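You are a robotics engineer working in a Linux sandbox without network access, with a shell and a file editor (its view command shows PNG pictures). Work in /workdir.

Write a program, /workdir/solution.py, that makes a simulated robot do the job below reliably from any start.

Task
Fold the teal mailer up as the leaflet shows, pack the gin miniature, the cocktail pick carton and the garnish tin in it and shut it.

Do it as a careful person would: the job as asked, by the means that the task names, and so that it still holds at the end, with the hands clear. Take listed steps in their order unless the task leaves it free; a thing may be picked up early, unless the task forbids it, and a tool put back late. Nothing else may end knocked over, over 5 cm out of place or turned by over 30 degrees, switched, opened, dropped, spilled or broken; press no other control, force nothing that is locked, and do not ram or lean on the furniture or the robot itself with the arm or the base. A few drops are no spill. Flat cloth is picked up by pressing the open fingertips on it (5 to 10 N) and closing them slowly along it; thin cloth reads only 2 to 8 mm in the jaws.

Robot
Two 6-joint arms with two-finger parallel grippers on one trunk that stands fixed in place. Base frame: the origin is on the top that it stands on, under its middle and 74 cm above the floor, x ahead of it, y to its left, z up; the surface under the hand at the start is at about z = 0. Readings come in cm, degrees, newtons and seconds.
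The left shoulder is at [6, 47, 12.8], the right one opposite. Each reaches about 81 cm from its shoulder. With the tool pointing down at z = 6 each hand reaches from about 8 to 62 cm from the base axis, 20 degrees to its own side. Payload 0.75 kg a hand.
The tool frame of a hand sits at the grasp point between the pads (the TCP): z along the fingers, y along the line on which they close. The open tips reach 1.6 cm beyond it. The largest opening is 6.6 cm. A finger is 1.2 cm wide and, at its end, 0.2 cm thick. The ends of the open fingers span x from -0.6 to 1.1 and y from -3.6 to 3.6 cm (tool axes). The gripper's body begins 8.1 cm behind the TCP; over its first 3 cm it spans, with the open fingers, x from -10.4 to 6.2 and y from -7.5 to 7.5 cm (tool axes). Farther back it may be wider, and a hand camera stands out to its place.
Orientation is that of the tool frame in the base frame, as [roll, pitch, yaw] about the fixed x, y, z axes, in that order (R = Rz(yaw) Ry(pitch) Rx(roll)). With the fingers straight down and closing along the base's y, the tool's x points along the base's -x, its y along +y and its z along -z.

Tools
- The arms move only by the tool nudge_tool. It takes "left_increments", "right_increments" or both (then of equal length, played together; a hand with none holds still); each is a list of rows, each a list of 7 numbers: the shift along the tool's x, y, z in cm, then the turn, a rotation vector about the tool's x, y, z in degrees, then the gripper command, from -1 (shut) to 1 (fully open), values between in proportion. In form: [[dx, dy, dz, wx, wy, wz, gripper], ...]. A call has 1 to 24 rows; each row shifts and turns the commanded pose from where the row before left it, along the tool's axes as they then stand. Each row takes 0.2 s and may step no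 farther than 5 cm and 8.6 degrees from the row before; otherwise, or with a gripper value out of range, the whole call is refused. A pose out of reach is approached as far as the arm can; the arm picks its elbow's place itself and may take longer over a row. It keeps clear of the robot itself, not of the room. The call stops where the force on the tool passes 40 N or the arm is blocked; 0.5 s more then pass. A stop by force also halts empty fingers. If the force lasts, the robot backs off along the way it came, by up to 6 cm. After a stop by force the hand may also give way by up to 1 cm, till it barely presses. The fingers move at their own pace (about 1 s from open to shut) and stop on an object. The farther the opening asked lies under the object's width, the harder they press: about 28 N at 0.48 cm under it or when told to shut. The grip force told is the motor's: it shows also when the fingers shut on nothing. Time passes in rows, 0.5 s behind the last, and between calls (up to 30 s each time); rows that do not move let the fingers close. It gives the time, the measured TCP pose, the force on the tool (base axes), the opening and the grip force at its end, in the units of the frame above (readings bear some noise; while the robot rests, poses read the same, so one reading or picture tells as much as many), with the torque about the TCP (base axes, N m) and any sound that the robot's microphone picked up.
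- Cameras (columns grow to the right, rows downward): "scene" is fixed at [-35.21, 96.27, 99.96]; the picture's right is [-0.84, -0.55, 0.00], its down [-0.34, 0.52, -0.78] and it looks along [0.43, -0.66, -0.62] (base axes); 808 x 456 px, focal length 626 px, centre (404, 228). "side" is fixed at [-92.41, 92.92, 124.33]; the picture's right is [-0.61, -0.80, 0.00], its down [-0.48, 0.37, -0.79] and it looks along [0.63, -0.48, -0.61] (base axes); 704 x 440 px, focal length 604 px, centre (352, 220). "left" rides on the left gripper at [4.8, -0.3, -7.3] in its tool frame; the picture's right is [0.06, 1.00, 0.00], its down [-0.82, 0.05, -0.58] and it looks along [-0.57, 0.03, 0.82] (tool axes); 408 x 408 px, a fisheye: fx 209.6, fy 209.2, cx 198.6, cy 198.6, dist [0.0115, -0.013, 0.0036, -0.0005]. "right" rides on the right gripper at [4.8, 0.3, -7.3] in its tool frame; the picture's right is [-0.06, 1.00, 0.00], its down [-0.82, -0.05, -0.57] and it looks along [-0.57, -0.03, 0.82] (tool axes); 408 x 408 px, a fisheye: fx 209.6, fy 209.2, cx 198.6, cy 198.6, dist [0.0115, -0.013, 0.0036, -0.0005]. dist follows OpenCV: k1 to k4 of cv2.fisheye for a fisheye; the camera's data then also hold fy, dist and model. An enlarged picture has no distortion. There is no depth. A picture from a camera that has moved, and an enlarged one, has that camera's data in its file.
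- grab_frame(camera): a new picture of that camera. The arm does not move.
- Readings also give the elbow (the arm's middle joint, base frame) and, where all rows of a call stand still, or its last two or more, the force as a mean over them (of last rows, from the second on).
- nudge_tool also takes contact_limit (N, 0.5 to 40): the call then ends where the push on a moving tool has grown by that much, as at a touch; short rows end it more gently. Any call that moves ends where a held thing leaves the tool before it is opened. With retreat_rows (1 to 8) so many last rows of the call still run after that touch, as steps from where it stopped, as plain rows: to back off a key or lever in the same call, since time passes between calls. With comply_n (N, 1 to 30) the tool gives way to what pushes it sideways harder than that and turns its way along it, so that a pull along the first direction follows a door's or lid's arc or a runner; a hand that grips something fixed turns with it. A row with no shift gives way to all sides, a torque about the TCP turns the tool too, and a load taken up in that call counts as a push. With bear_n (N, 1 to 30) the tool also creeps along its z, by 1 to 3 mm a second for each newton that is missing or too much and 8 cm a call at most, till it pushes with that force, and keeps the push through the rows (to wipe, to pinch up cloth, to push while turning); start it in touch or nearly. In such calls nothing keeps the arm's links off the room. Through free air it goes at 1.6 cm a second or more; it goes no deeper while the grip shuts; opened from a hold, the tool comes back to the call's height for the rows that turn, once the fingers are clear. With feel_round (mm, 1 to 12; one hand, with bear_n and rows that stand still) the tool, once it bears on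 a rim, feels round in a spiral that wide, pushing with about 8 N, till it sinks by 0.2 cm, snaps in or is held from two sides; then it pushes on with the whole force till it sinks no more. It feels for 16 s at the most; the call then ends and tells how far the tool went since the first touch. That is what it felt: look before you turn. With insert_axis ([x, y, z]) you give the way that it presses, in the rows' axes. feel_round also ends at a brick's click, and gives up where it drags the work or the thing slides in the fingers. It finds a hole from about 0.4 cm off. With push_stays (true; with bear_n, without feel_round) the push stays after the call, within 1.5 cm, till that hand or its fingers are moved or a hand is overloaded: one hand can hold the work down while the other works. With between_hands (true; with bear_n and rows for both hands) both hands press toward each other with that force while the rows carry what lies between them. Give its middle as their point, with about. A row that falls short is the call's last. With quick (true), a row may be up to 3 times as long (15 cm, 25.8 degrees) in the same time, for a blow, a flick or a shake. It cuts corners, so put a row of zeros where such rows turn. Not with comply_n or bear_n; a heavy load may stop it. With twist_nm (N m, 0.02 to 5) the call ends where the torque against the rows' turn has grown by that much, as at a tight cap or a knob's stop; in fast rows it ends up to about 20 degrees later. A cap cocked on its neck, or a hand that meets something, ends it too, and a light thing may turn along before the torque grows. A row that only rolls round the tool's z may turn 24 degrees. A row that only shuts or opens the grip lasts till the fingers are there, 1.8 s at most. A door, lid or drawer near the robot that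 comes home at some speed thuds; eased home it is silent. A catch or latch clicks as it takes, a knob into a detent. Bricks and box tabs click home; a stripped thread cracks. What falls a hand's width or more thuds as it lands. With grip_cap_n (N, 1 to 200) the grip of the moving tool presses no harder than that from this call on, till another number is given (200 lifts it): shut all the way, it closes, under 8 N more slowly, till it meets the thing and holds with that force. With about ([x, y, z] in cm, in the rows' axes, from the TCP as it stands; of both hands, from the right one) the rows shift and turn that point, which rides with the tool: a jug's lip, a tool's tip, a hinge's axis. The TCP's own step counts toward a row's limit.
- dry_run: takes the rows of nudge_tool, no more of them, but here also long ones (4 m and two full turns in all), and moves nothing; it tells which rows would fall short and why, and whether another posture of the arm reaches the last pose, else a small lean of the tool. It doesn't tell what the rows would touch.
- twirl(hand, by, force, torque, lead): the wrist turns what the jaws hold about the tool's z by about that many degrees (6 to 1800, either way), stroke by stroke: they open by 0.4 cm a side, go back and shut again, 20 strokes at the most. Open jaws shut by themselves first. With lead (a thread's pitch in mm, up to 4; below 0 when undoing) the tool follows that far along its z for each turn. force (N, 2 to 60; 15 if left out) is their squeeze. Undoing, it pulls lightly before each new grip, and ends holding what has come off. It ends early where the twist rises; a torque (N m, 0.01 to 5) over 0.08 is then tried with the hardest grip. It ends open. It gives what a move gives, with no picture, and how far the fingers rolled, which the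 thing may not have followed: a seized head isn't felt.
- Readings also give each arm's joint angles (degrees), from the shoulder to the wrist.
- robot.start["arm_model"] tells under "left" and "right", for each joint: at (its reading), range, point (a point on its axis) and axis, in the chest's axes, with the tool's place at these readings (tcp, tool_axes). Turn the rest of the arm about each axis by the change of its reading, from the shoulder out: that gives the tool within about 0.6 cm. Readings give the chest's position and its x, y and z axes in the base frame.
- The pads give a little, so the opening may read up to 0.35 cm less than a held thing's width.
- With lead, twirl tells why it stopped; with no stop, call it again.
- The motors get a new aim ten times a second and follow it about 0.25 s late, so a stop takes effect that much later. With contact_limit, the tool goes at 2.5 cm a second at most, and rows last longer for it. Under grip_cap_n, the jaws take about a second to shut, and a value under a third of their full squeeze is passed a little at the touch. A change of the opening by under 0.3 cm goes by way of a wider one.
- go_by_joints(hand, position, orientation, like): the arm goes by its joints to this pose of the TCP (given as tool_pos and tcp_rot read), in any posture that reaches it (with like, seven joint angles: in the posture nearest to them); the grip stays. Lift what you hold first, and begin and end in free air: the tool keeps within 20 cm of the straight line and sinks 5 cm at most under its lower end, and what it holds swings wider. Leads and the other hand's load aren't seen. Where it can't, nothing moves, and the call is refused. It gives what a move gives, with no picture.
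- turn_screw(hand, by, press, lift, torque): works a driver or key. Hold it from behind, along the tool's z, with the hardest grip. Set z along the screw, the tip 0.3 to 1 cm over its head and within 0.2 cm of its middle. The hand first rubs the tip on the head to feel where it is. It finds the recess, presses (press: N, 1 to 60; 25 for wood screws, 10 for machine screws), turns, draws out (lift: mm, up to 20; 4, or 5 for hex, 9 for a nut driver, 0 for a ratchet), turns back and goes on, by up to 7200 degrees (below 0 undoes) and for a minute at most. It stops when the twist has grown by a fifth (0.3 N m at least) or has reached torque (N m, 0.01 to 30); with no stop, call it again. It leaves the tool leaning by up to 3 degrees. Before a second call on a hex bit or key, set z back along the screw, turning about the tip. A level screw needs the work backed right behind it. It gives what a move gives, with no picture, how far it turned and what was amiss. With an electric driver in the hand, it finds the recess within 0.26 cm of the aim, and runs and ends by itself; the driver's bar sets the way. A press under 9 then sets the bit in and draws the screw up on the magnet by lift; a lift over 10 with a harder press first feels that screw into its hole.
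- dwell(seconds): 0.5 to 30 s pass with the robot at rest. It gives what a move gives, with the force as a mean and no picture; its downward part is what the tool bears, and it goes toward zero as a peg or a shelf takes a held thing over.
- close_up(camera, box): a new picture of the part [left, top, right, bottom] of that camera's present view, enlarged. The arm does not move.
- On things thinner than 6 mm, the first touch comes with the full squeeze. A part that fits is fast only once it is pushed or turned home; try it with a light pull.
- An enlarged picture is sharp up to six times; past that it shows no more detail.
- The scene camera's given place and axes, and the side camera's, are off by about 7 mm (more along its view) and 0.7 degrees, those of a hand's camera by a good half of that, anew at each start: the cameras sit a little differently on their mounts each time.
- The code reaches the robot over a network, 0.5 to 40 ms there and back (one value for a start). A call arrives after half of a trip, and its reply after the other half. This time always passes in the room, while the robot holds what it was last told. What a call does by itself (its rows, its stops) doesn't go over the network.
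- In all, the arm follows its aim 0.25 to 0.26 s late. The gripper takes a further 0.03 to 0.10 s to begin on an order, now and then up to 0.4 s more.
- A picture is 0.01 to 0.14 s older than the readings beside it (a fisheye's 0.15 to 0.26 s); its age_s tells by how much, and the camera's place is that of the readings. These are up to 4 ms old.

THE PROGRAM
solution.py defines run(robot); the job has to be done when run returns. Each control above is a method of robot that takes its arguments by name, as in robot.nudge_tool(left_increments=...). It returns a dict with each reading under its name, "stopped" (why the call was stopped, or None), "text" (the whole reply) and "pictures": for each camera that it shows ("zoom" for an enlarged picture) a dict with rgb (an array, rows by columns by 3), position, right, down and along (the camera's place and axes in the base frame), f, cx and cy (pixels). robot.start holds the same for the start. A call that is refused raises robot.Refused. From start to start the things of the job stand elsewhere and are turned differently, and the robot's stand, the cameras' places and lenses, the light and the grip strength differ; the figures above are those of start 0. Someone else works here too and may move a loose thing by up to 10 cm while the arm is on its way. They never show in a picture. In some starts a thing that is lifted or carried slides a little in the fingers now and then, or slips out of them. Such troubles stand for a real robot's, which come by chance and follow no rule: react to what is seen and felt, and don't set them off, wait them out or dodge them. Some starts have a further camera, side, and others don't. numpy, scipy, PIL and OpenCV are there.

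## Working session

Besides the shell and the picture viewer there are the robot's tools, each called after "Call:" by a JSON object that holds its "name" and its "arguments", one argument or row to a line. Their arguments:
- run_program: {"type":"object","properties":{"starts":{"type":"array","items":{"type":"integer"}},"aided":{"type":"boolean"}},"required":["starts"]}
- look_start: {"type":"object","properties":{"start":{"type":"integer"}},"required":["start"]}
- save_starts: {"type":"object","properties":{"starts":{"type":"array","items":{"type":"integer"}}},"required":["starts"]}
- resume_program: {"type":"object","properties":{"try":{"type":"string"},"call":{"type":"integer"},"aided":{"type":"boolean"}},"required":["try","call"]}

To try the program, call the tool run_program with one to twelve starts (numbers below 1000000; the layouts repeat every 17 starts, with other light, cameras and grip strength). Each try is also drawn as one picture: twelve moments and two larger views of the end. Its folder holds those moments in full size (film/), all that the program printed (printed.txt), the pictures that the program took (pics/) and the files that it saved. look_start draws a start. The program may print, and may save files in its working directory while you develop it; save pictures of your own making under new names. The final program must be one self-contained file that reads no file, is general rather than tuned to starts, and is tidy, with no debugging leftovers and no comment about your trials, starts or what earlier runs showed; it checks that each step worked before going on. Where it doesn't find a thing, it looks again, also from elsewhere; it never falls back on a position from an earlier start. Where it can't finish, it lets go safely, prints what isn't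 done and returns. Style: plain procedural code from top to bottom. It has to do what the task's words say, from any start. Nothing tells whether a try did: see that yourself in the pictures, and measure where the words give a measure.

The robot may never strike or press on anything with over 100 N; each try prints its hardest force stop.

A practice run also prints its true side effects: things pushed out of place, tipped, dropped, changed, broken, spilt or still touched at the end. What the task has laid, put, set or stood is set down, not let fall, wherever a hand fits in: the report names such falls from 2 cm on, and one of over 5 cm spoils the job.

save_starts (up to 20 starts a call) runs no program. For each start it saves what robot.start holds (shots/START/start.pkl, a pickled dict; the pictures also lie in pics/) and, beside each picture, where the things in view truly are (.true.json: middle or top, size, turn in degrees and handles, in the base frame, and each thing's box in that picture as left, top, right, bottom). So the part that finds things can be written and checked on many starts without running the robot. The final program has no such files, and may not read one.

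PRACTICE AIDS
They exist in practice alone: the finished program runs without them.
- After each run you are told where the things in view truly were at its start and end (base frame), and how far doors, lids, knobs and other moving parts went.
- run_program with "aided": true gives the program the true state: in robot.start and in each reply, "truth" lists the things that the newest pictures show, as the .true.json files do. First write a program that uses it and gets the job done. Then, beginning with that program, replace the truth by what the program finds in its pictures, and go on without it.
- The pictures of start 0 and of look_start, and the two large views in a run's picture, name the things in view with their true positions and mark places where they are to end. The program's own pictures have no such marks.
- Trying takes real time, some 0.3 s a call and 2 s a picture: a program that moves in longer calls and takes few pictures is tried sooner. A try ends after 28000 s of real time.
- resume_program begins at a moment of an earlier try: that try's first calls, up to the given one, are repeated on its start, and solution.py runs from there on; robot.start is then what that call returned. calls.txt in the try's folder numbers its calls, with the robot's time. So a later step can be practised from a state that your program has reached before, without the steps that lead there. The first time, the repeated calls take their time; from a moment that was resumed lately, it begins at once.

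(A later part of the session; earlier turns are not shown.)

View /workdir/pics/m0.png

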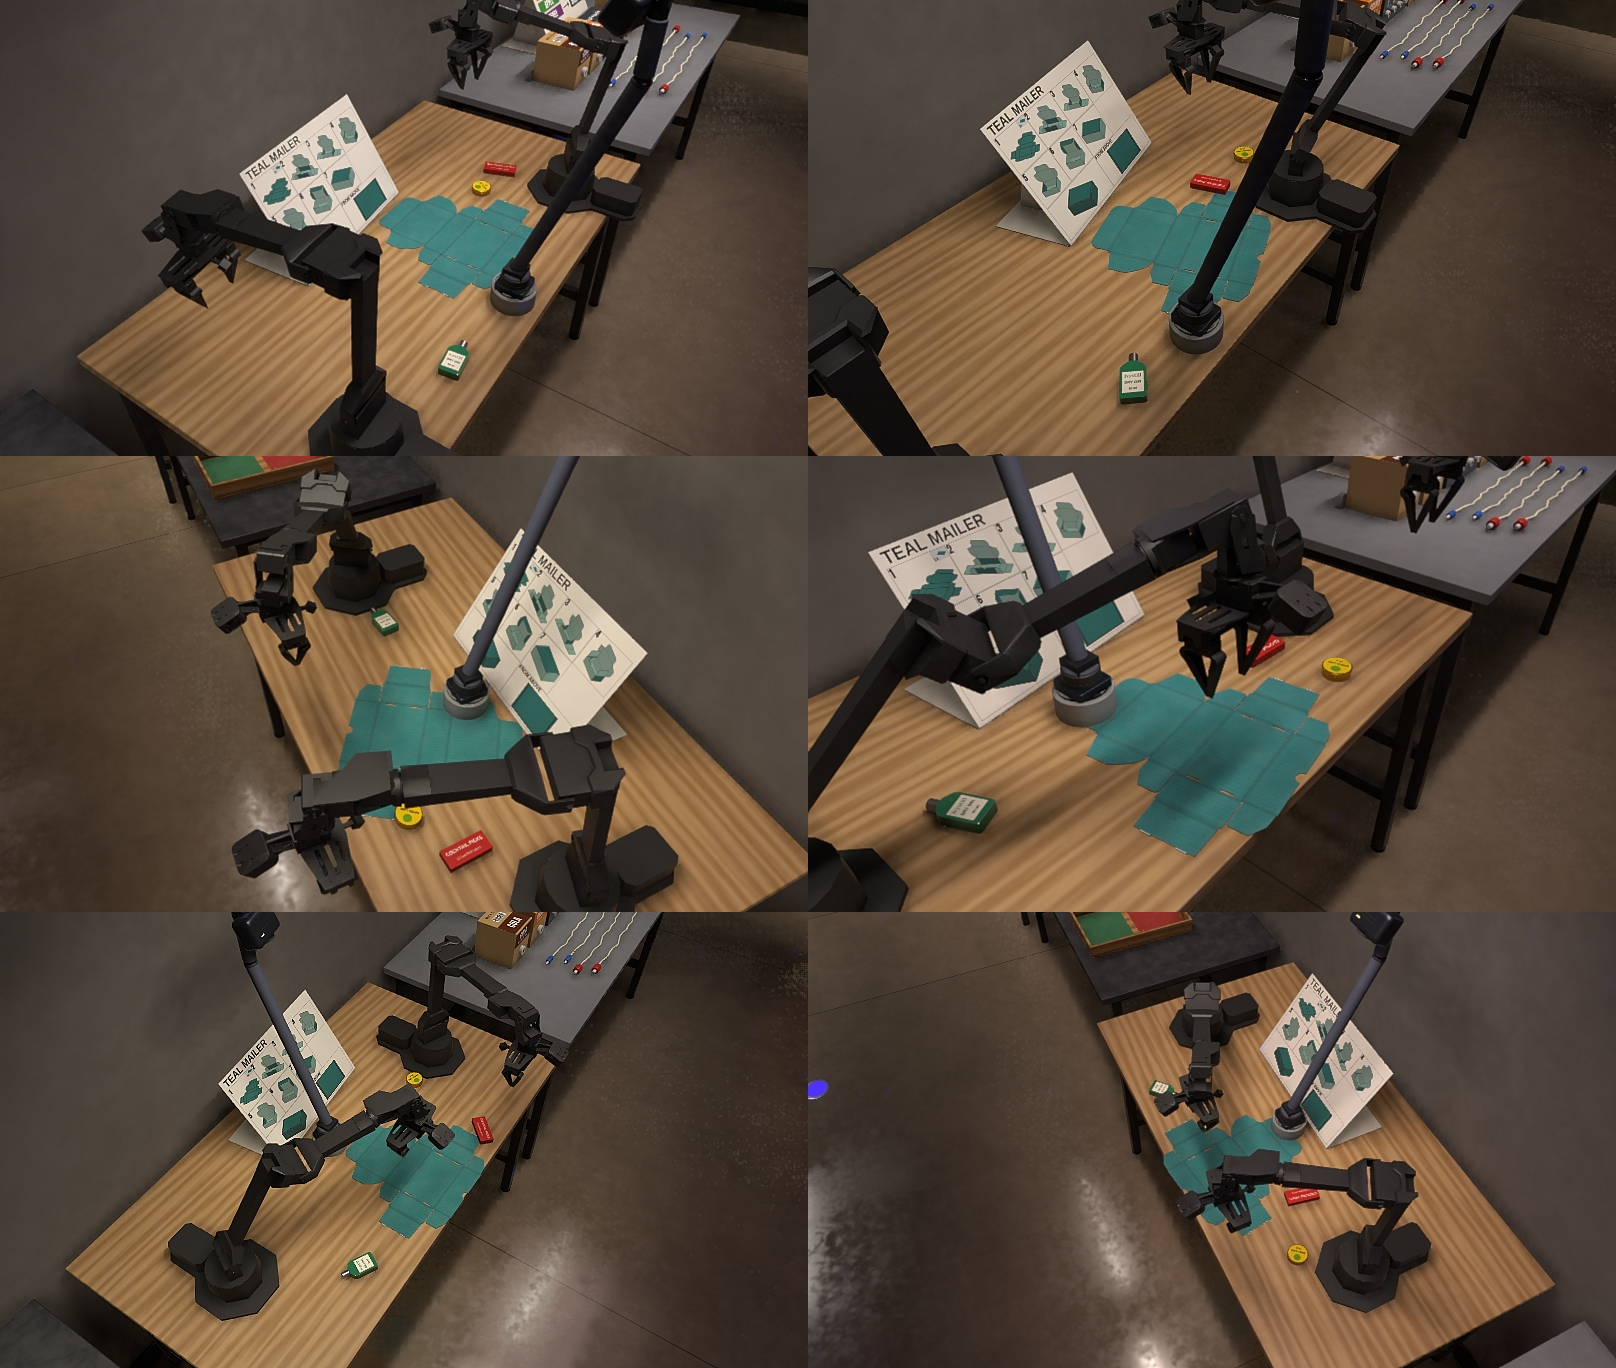

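View /workdir/pics/m1.png

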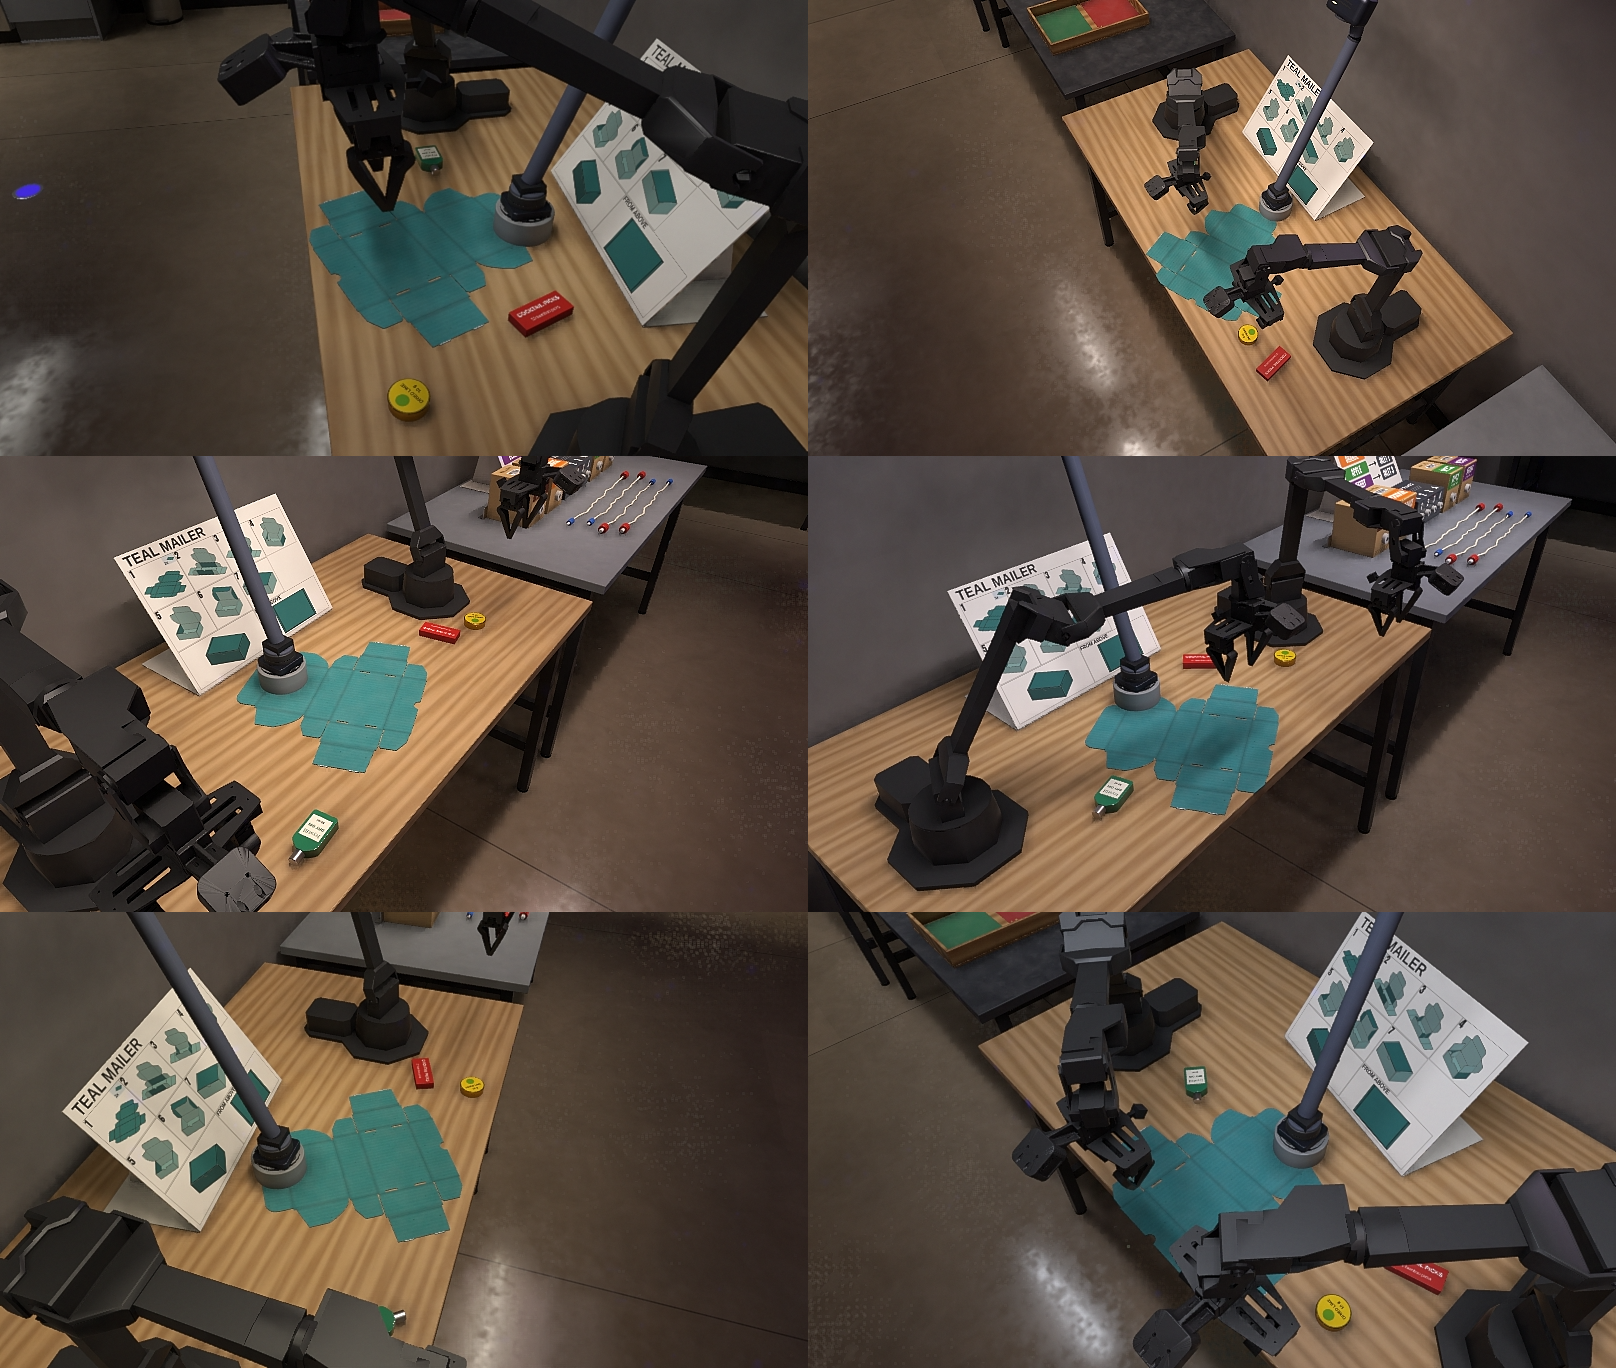

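View /workdir/pics/m2.png

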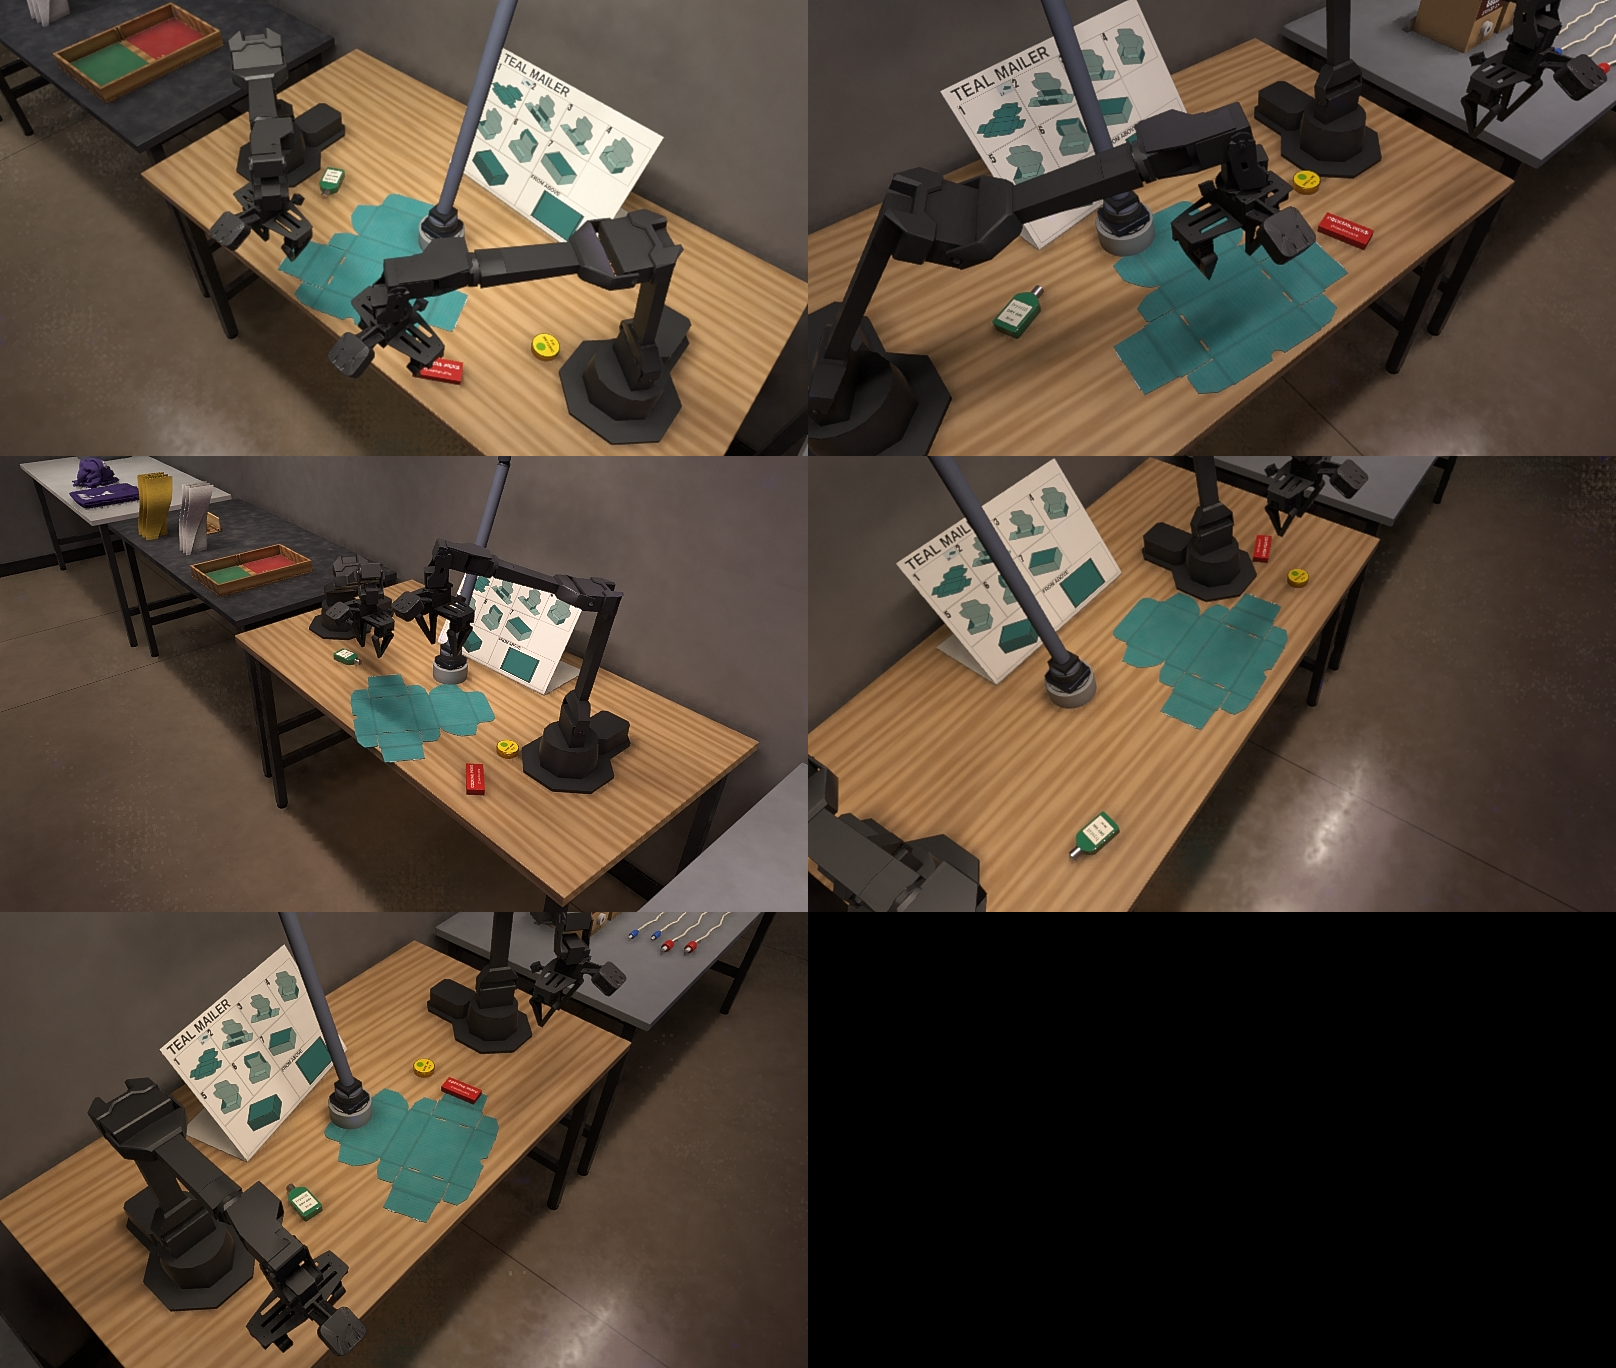

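```bash
cd /workdir; cat > solution.py <<'E'
from PIL import Image
def run(robot):
    print([a for a in dir(robot) if not a.startswith('_')])
    for t in robot.start.get('truth', []): print(t)
    boxes=[[165,35,350,250],[170,85,250,175],[215,55,295,140],[250,38,330,120],[200,140,290,225],[260,100,345,185],[275,185,475,320],[280,190,380,280],[350,220,460,320]]
    for i,b in enumerate(boxes):
        r=robot.close_up(camera='scene',box=b)
        p=r['pictures']['zoom']
        print(r['text'])
        print({k:(v if k!='rgb' else v.shape) for k,v in p.items()})
E
```

```text
(no output)
```

Call:
{"name": "run_program", "arguments": {
  "starts": [1],
  "aided": true
}}

```text
start 1: the program ran to its end; ended at 0 s after 9 calls; force stops 0; side effects: none; picture: runs/002_start1/film.png
truly, at the start (base frame, cm): teal mailer middle [10.6, -20.3, 0.1], turned -71.0 degrees; gin miniature middle [2.7, 14.6, 1.0], turned -138.0 degrees; teal mailer inside top [11.0, -20.2, 0.2], turned -71.0 degrees; cocktail pick carton middle [23.4, -37.0, 1.0], turned 16.0 degrees; garnish tin middle [23.6, -52.0, 0.9], turned 48.0 degrees; teal mailer right inner wall middle [16.2, -36.4, 0.1], turned to 0.0 degrees (shut 90.0, open 0.0); teal mailer right back ear middle [21.5, -27.8, 0.1], turned to 0.0 degrees (shut 90.0, open 0.0); teal mailer right wall top middle [15.3, -33.7, 0.1], turned to -0.0 degrees (shut 90.0, open 0.0); teal mailer right lid wing middle [29.0, -24.2, 0.1], turned to 0.0 degrees (shut 90.0, open 0.0); teal mailer right outer wall middle [14.3, -31.0, 0.1], turned to -0.0 degrees (shut 90.0, open 0.0); leaflet middle [50.4, -20.1, 13.3], turned -74.0 degrees; teal mailer right front ear middle [6.6, -33.0, 0.1], turned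 to -0.0 degrees (shut 90.0, open 0.0); teal mailer back wall middle [18.2, -17.6, 0.1], turned to -0.0 degrees (shut 90.0, open 0.0); teal mailer lid middle [25.7, -15.0, 0.1], turned to -0.0 degrees (shut 90.0, open 0.0); teal mailer tuck flap middle [32.9, -12.5, 0.1], turned to -0.0 degrees (shut 90.0, open 0.0); teal mailer front wall middle [3.0, -22.9, 0.1], turned to -0.0 degrees (shut 90.0, open 0.0)
truly, at the end (base frame, cm): teal mailer middle [10.6, -20.3, 0.1], turned -71.0 degrees; gin miniature middle [2.7, 14.6, 1.0], turned -138.0 degrees; teal mailer inside top [11.0, -20.2, 0.2], turned -71.0 degrees; cocktail pick carton middle [23.4, -37.0, 1.0], turned 16.0 degrees; garnish tin middle [23.6, -52.0, 0.9], turned 48.0 degrees; teal mailer right inner wall middle [16.2, -36.4, 0.1], turned to 0.0 degrees (shut 90.0, open 0.0); teal mailer right back ear middle [21.5, -27.8, 0.1], turned to 0.0 degrees (shut 90.0, open 0.0); teal mailer right wall top middle [15.3, -33.7, 0.1], turned to -0.0 degrees (shut 90.0, open 0.0); teal mailer right lid wing middle [29.0, -24.2, 0.1], turned to 0.0 degrees (shut 90.0, open 0.0); teal mailer right outer wall middle [14.3, -31.0, 0.1], turned to -0.0 degrees (shut 90.0, open 0.0); leaflet middle [50.4, -20.1, 13.3], turned -74.0 degrees; teal mailer right front ear middle [6.6, -33.0, 0.1], turned to -0.0 degrees (shut 90.0, open 0.0); teal mailer back wall middle [18.2, -17.6, 0.1], turned to -0.0 degrees (shut 90.0, open 0.0); teal mailer lid middle [25.7, -15.0, 0.1], turned to -0.0 degrees (shut 90.0, open 0.0); teal mailer tuck flap middle [32.9, -12.5, 0.1], turned to -0.0 degrees (shut 90.0, open 0.0); teal mailer front wall middle [3.0, -22.9, 0.1], turned to -0.0 degrees (shut 90.0, open 0.0)
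truly, parts that move: teal mailer right inner wall turns from 90 (shut) to 0 (open) degrees: 0 at the start, 0 to 0 on the way, 0 at the end; teal mailer right back ear turns from 90 (shut) to 0 (open) degrees: 0 at the start, 0 to 0 on the way, 0 at the end; teal mailer right wall top turns from 90 (shut) to 0 (open) degrees: -0 at the start, -0 to -0 on the way, -0 at the end; teal mailer right lid wing turns from 90 (shut) to 0 (open) degrees: 0 at the start, 0 to 0 on the way, 0 at the end; teal mailer right outer wall turns from 90 (shut) to 0 (open) degrees: -0 at the start, -0 to -0 on the way, -0 at the end; teal mailer right front ear turns from 90 (shut) to 0 (open) degrees: -0 at the start, -0 to -0 on the way, -0 at the end; teal mailer back wall turns from 90 (shut) to 0 (open) degrees: -0 at the start, -0 to -0 on the way, -0 at the end; teal mailer lid turns from 90 (shut) to 0 (open) degrees: -0 at the start, -0 to -0 on the way, -0 at the end
1218.9, 'cx': 714.7, 'cy': 409.3, 'age_s': 0.044, 'rgb': (456, 808, 3)}
5.07 times; it has an f, cx and cy of its own
{'position': array([-41.24,  52.54,  86.95]), 'right': array([-0.8165, -0.5773,  0.    ]), 'down': array([-0.3862,  0.5462, -0.7434]), 'along': array([ 0.4292, -0.607 , -0.6689]), 'f': 2911.9, 'cx': 1386.9, 'cy': 724.5, 'age_s': 0.041, 'rgb': (456, 808, 3)}
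5.36 times; it has an f, cx and cy of its own
{'position': array([-41.24,  52.54,  86.95]), 'right': array([-0.8165, -0.5773,  0.    ]), 'down': array([-0.3862,  0.5462, -0.7434]), 'along': array([ 0.4292, -0.607 , -0.6689]), 'f': 3083.2, 'cx': 1203.3, 'cy': 928.1, 'age_s': 0.038, 'rgb': (456, 808, 3)}
5.56 times; it has an f, cx and cy of its own
{'position': array([-41.24,  52.54,  86.95]), 'right': array([-0.8165, -0.5773,  0.    ]), 'down': array([-0.3862,  0.5462, -0.7434]), 'along': array([ 0.4292, -0.607 , -0.6689]), 'f': 3196.0, 'cx': 1038.0, 'cy': 1056.6, 'age_s': 0.014, 'rgb': (456, 808, 3)}
5.36 times; it has an f, cx and cy of its own
{'position': array([-41.24,  52.54,  86.95]), 'right': array([-0.8165, -0.5773,  0.    ]), 'down': array([-0.3862,  0.5462, -0.7434]), 'along': array([ 0.4292, -0.607 , -0.6689]), 'f': 3083.2, 'cx': 1257.0, 'cy': 472.1, 'age_s': 0.044, 'rgb': (456, 808, 3)}
5.36 times; it has an f, cx and cy of its own
{'position': array([-41.24,  52.54,  86.95]), 'right': array([-0.8165, -0.5773,  0.    ]), 'down': array([-0.3862,  0.5462, -0.7434]), 'along': array([ 0.4292, -0.607 , -0.6689]), 'f': 3083.2, 'cx': 948.5, 'cy': 686.7, 'age_s': 0.041, 'rgb': (456, 808, 3)}
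3.38 times; it has an f, cx and cy of its own
{'position': array([-41.24,  52.54,  86.95]), 'right': array([-0.8165, -0.5773,  0.    ]), 'down': array([-0.3862,  0.5462, -0.7434]), 'along': array([ 0.4292, -0.607 , -0.6689]), 'f': 1941.3, 'cx': 502.0, 'cy': 145.2, 'age_s': 0.038, 'rgb': (456, 808, 3)}
5.07 times; it has an f, cx and cy of its own
{'position': array([-41.24,  52.54,  86.95]), 'right': array([-0.8165, -0.5773,  0.    ]), 'down': array([-0.3862,  0.5462, -0.7434]), 'along': array([ 0.4292, -0.607 , -0.6689]), 'f': 2911.9, 'cx': 778.9, 'cy': 192.5, 'age_s': 0.025, 'rgb': (456, 808, 3)}
4.56 times; it has an f, cx and cy of its own
{'position': array([-41.24,  52.54,  86.95]), 'right': array([-0.8165, -0.5773,  0.    ]), 'down': array([-0.3862,  0.5462, -0.7434]), 'along': array([ 0.4292, -0.607 , -0.6689]), 'f': 2620.7, 'cx': 399.4, 'cy': 36.5, 'age_s': 0.022, 'rgb': (456, 808, 3)}
```

```bash
cd /workdir; ls -R runs | head -60; head -c 5000 runs/002_start1/printed.txt; cat runs/002_start1/calls.txt; python3 - <<'E'
from PIL import Image
import glob
fs=sorted(glob.glob('/workdir/runs/002_start1/pics/*zoom*.png'))
print(fs)
W=Image.new('RGB',(808*2,456*3))
for j,f in enumerate(fs[:6]):
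    W.paste(Image.open(f),((j%2)*808,(j//2)*456))
W.save('/workdir/pics/leaf.png')
W=Image.new('RGB',(808*2,456*2))
for j,f in enumerate(fs[6:]):
    W.paste(Image.open(f),((j%2)*808,(j//2)*456))
W.save('/workdir/pics/blank.png')
E
```

```text
runs:
002_start1

runs/002_start1:
calls.txt
film
film.png
pics
printed.txt
solution.py

runs/002_start1/film:
00_0s.png
01_0s.png
02_0s.png
03_0s.png
04_0s.png
05_0s.png
06_0s.png
07_0s.png
08_0s.png
09_0s.png
10_0s.png
11_0s.png

runs/002_start1/pics:
000_left.json
000_left.png
000_right.json
000_right.png
000_scene.json
000_scene.png
000_side.json
000_side.png
001_zoom.json
001_zoom.png
002_zoom.json
002_zoom.png
003_zoom.json
003_zoom.png
004_zoom.json
004_zoom.png
005_zoom.json
005_zoom.png
006_zoom.json
006_zoom.png
007_zoom.json
007_zoom.png
008_zoom.json
008_zoom.png
009_zoom.json
009_zoom.png
['Refused', 'start']
{'name': 'teal mailer', 'centre': [10.6, -20.3, 0.1], 'size': [17.1, 10.7, 0.2], 'yaw': -71.0, 'tilt': 0, 'foot_top_z': [0.0, 0.2]}
{'name': 'gin miniature', 'centre': [2.7, 14.6, 1.0], 'size': [4.6, 9.1, 2.0], 'yaw': -138.0, 'tilt': 0, 'foot_top_z': [0.0, 2.0]}
{'name': 'teal mailer inside', 'top': [11.0, -20.2, 0.2], 'size': [13.2, 8.1], 'yaw': -71.0}
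{'name': 'cocktail pick carton', 'centre': [23.4, -37.0, 1.0], 'size': [9.0, 4.0, 1.7], 'yaw': 16.0, 'tilt': 2, 'foot_top_z': [0.0, 2.0]}
{'name': 'garnish tin', 'centre': [23.6, -52.0, 0.9], 'size': [5.4, 5.4, 1.8], 'yaw': 48.0, 'tilt': 0, 'foot_top_z': [0.0, 1.8]}
{'name': 'teal mailer right inner wall', 'centre': [16.2, -36.4, 0.1], 'handles': [[16.8, -38.2, 0.1]], 'moves': 'turns', 'axis': [-0.94, -0.33, 0.0], 'pivot': [15.3, -33.9, 0.1], 'now': 0.0, 'shut_open': [90.0, 0.0]}
{'name': 'teal mailer right back ear', 'centre': [21.5, -27.8, 0.1], 'handles': [[21.8, -29.6, 0.1]], 'moves': 'turns', 'axis': [-0.94, -0.33, 0.0], 'pivot': [21.0, -25.5, 0.1], 'now': 0.0, 'shut_open': [90.0, 0.0]}
{'name': 'teal mailer right wall top', 'centre': [15.3, -33.7, 0.1], 'moves': 'turns', 'axis': [-0.94, -0.33, 0.0], 'pivot': [15.2, -33.5, 0.1], 'now': -0.0, 'shut_open': [90.0, 0.0]}
{'name': 'teal mailer right lid wing', 'centre': [29.0, -24.2, 0.1], 'handles': [[30.7, -25.5, 0.1]], 'moves': 'turns', 'axis': [-0.94, -0.33, 0.0], 'pivot': [28.2, -22.4, 0.1], 'now': 0.0, 'shut_open': [90.0, 0.0]}
{'name': 'teal mailer right outer wall', 'centre': [14.3, -31.0, 0.1], 'moves': 'turns', 'axis': [-0.94, -0.33, 0.0], 'pivot': [13.4, -28.4, 0.1], 'now': -0.0, 'shut_open': [90.0, 0.0]}
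{'name': 'leaflet', 'centre': [50.4, -20.1, 13.3], 'size': [42.0, 19.3, 26.5], 'yaw': -74.0, 'tilt': 0, 'foot_top_z': [0.0, 26.5]}
{'name': 'teal mailer right front ear', 'centre': [6.6, -33.0, 0.1], 'handles': [[7.6, -34.6, 0.1]], 'moves': 'turns', 'axis': [-0.94, -0.33, 0.0], 'pivot': [5.7, -30.8, 0.1], 'now': -0.0, 'shut_open': [90.0, 0.0]}
{'name': 'teal mailer back wall', 'centre': [18.2, -17.6, 0.1], 'moves': 'turns', 'axis': [0.33, -0.94, 0.0], 'pivot': [15.6, -18.5, 0.1], 'now': -0.0, 'shut_open': [90.0, 0.0]}
{'name': 'teal mailer lid', 'centre': [25.7, -15.0, 0.1], 'moves': 'turns', 'axis': [0.33, -0.94, 0.0], 'pivot': [20.7, -16.8, 0.1], 'now': -0.0, 'shut_open': [90.0, 0.0]}
{'name': 'teal mailer tuck flap', 'centre': [32.9, -12.5, 0.1], 'handles': [[34.4, -12.0, 0.1]], 'moves': 'turns', 'axis': [0.33, -0.94, 0.0], 'pivot': [30.6, -13.3, 0.1], 'now': -0.0, 'shut_open': [90.0, 0.0]}
{'name': 'teal mailer front wall', 'centre': [3.0, -22.9, 0.1], 'moves': 'turns', 'axis': [-0.33, 0.94, 0.0], 'pivot': [5.5, -22.1, 0.1], 'now': -0.0, 'shut_open': [90.0, 0.0]}
2.12 times; it has an f, cx and cy of its own
{'position': array([-41.24,  52.54,  86.95]), 'right': array([-0.8165, -0.5773,  0.    ]), 'down': array([-0.3862,  0.5462, -0.7434]), 'along': array([ 0.4292, -0.607 , -0.6689]), 'f': 1218.9, 'cx': 714.7, 'cy': 409.3, 'age_s': 0.044, 'rgb': (456, 808, 3)}
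5.07 times; it has an f, cx and cy of its own
{'position': array([-41.24,  52.54,  86.95]), 'right': array([-0.8165, -0.5773,  0.    ]), 'down': array([-0.3862,  0.5462, -0.7434]), 'along': array([ 0.4292, -0.607 , -0.6689]), 'f': 2911.9, 'cx': 1386.9, 'cy': 724.5, 'age_s': 0.041, 'rgb': (456, 808, 3)}
5.36 times; it has an f, cx and cy of its own
{'position': array([-41.24,  52.54,  86.95]), 'right': array([-0.8165, -0.5773,  0.    ]), 'down': array([-0.3862,  0.5462, -0.7434]), 'along': array([ 0.4292, -0.607 , -0.6689]), 'f': 3083.2, 'cx': 1203.3, 'cy': 928.1, 'age_s': 0.038, 'rgb': (456, 808, 3)}
5.56 times; it has an f, cx and cy of its own
{'position': array([-41.24,  52.54,  86.95]), 'right': array([-0.8165, -0.5773,  0.    ]), 'down': array([-0.3862,  0.5462, -0.7434]), 'along': array([ 0.4292, -0.607 , -0.6689]), 'f': 3196.0, 'cx': 1038.0, 'cy': 1056.6, 'age_s': 0.014, 'rgb': (456, 808, 3)}
5.36 times; it has an f, cx and cy of its own
{'position': array([-41.24,  52.54,  86.95]), 'right': array([-0.8165, -0.5773,  0.    ]), 'down': array([-0.3862,  0.5462, -0.7434]), 'along': array([ 0.4292, -0.607 , -0.6689]), 'f': 3083.2, 'cx': 1257.0, 'cy': 472.1, 'age_s': 0.044, 'rgb': (456, 808, 3)}
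5.36 times; it has an f, cx and cy of its own
{'position': array([-41.24,  52.54,  86.95]), 'right': array([-0.8165, -0.5773,  0.    ]), 'down': array([-0.3862,  0.5462, -0.7434]), 'along': array([ 0.4292, -0.607 , -0.6689]), 'f': 3083.2, 'cx': 948.5, 'cy': 686.7, 'age_s': 0.041, 'rgb': (456, 808, 3)}
3.38 times; it has an f, cx and cy of its own
{'position': array([-41.24,  52.54,  86.95]), 'right': array([-0.8165, -0.5773,  0.    ]), 'down': array([-0.3862,  0.5462, -0.7434]), 'along': array([ 0.4292, -0.607 , -0.6689]), 'f': 1941.3, 'cx': 502.0, 'cy': 145.2, 'age_s': 0.038, 'rgb': (456, 808, 3)}
5.07 times; it has an f, cx and cy of its own
{'position': array([-41.24,  52.54,  86.95]), 'right': array([-0.8165, -0.5773, 1 0.0 s close_up
2 0.1 s close_up
3 0.1 s close_up
4 0.1 s close_up
5 0.1 s close_up
6 0.2 s close_up
7 0.2 s close_up
8 0.2 s close_up
9 0.2 s close_up
['/workdir/runs/002_start1/pics/001_zoom.png', '/workdir/runs/002_start1/pics/002_zoom.png', '/workdir/runs/002_start1/pics/003_zoom.png', '/workdir/runs/002_start1/pics/004_zoom.png', '/workdir/runs/002_start1/pics/005_zoom.png', '/workdir/runs/002_start1/pics/006_zoom.png', '/workdir/runs/002_start1/pics/007_zoom.png', '/workdir/runs/002_start1/pics/008_zoom.png', '/workdir/runs/002_start1/pics/009_zoom.png']
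```

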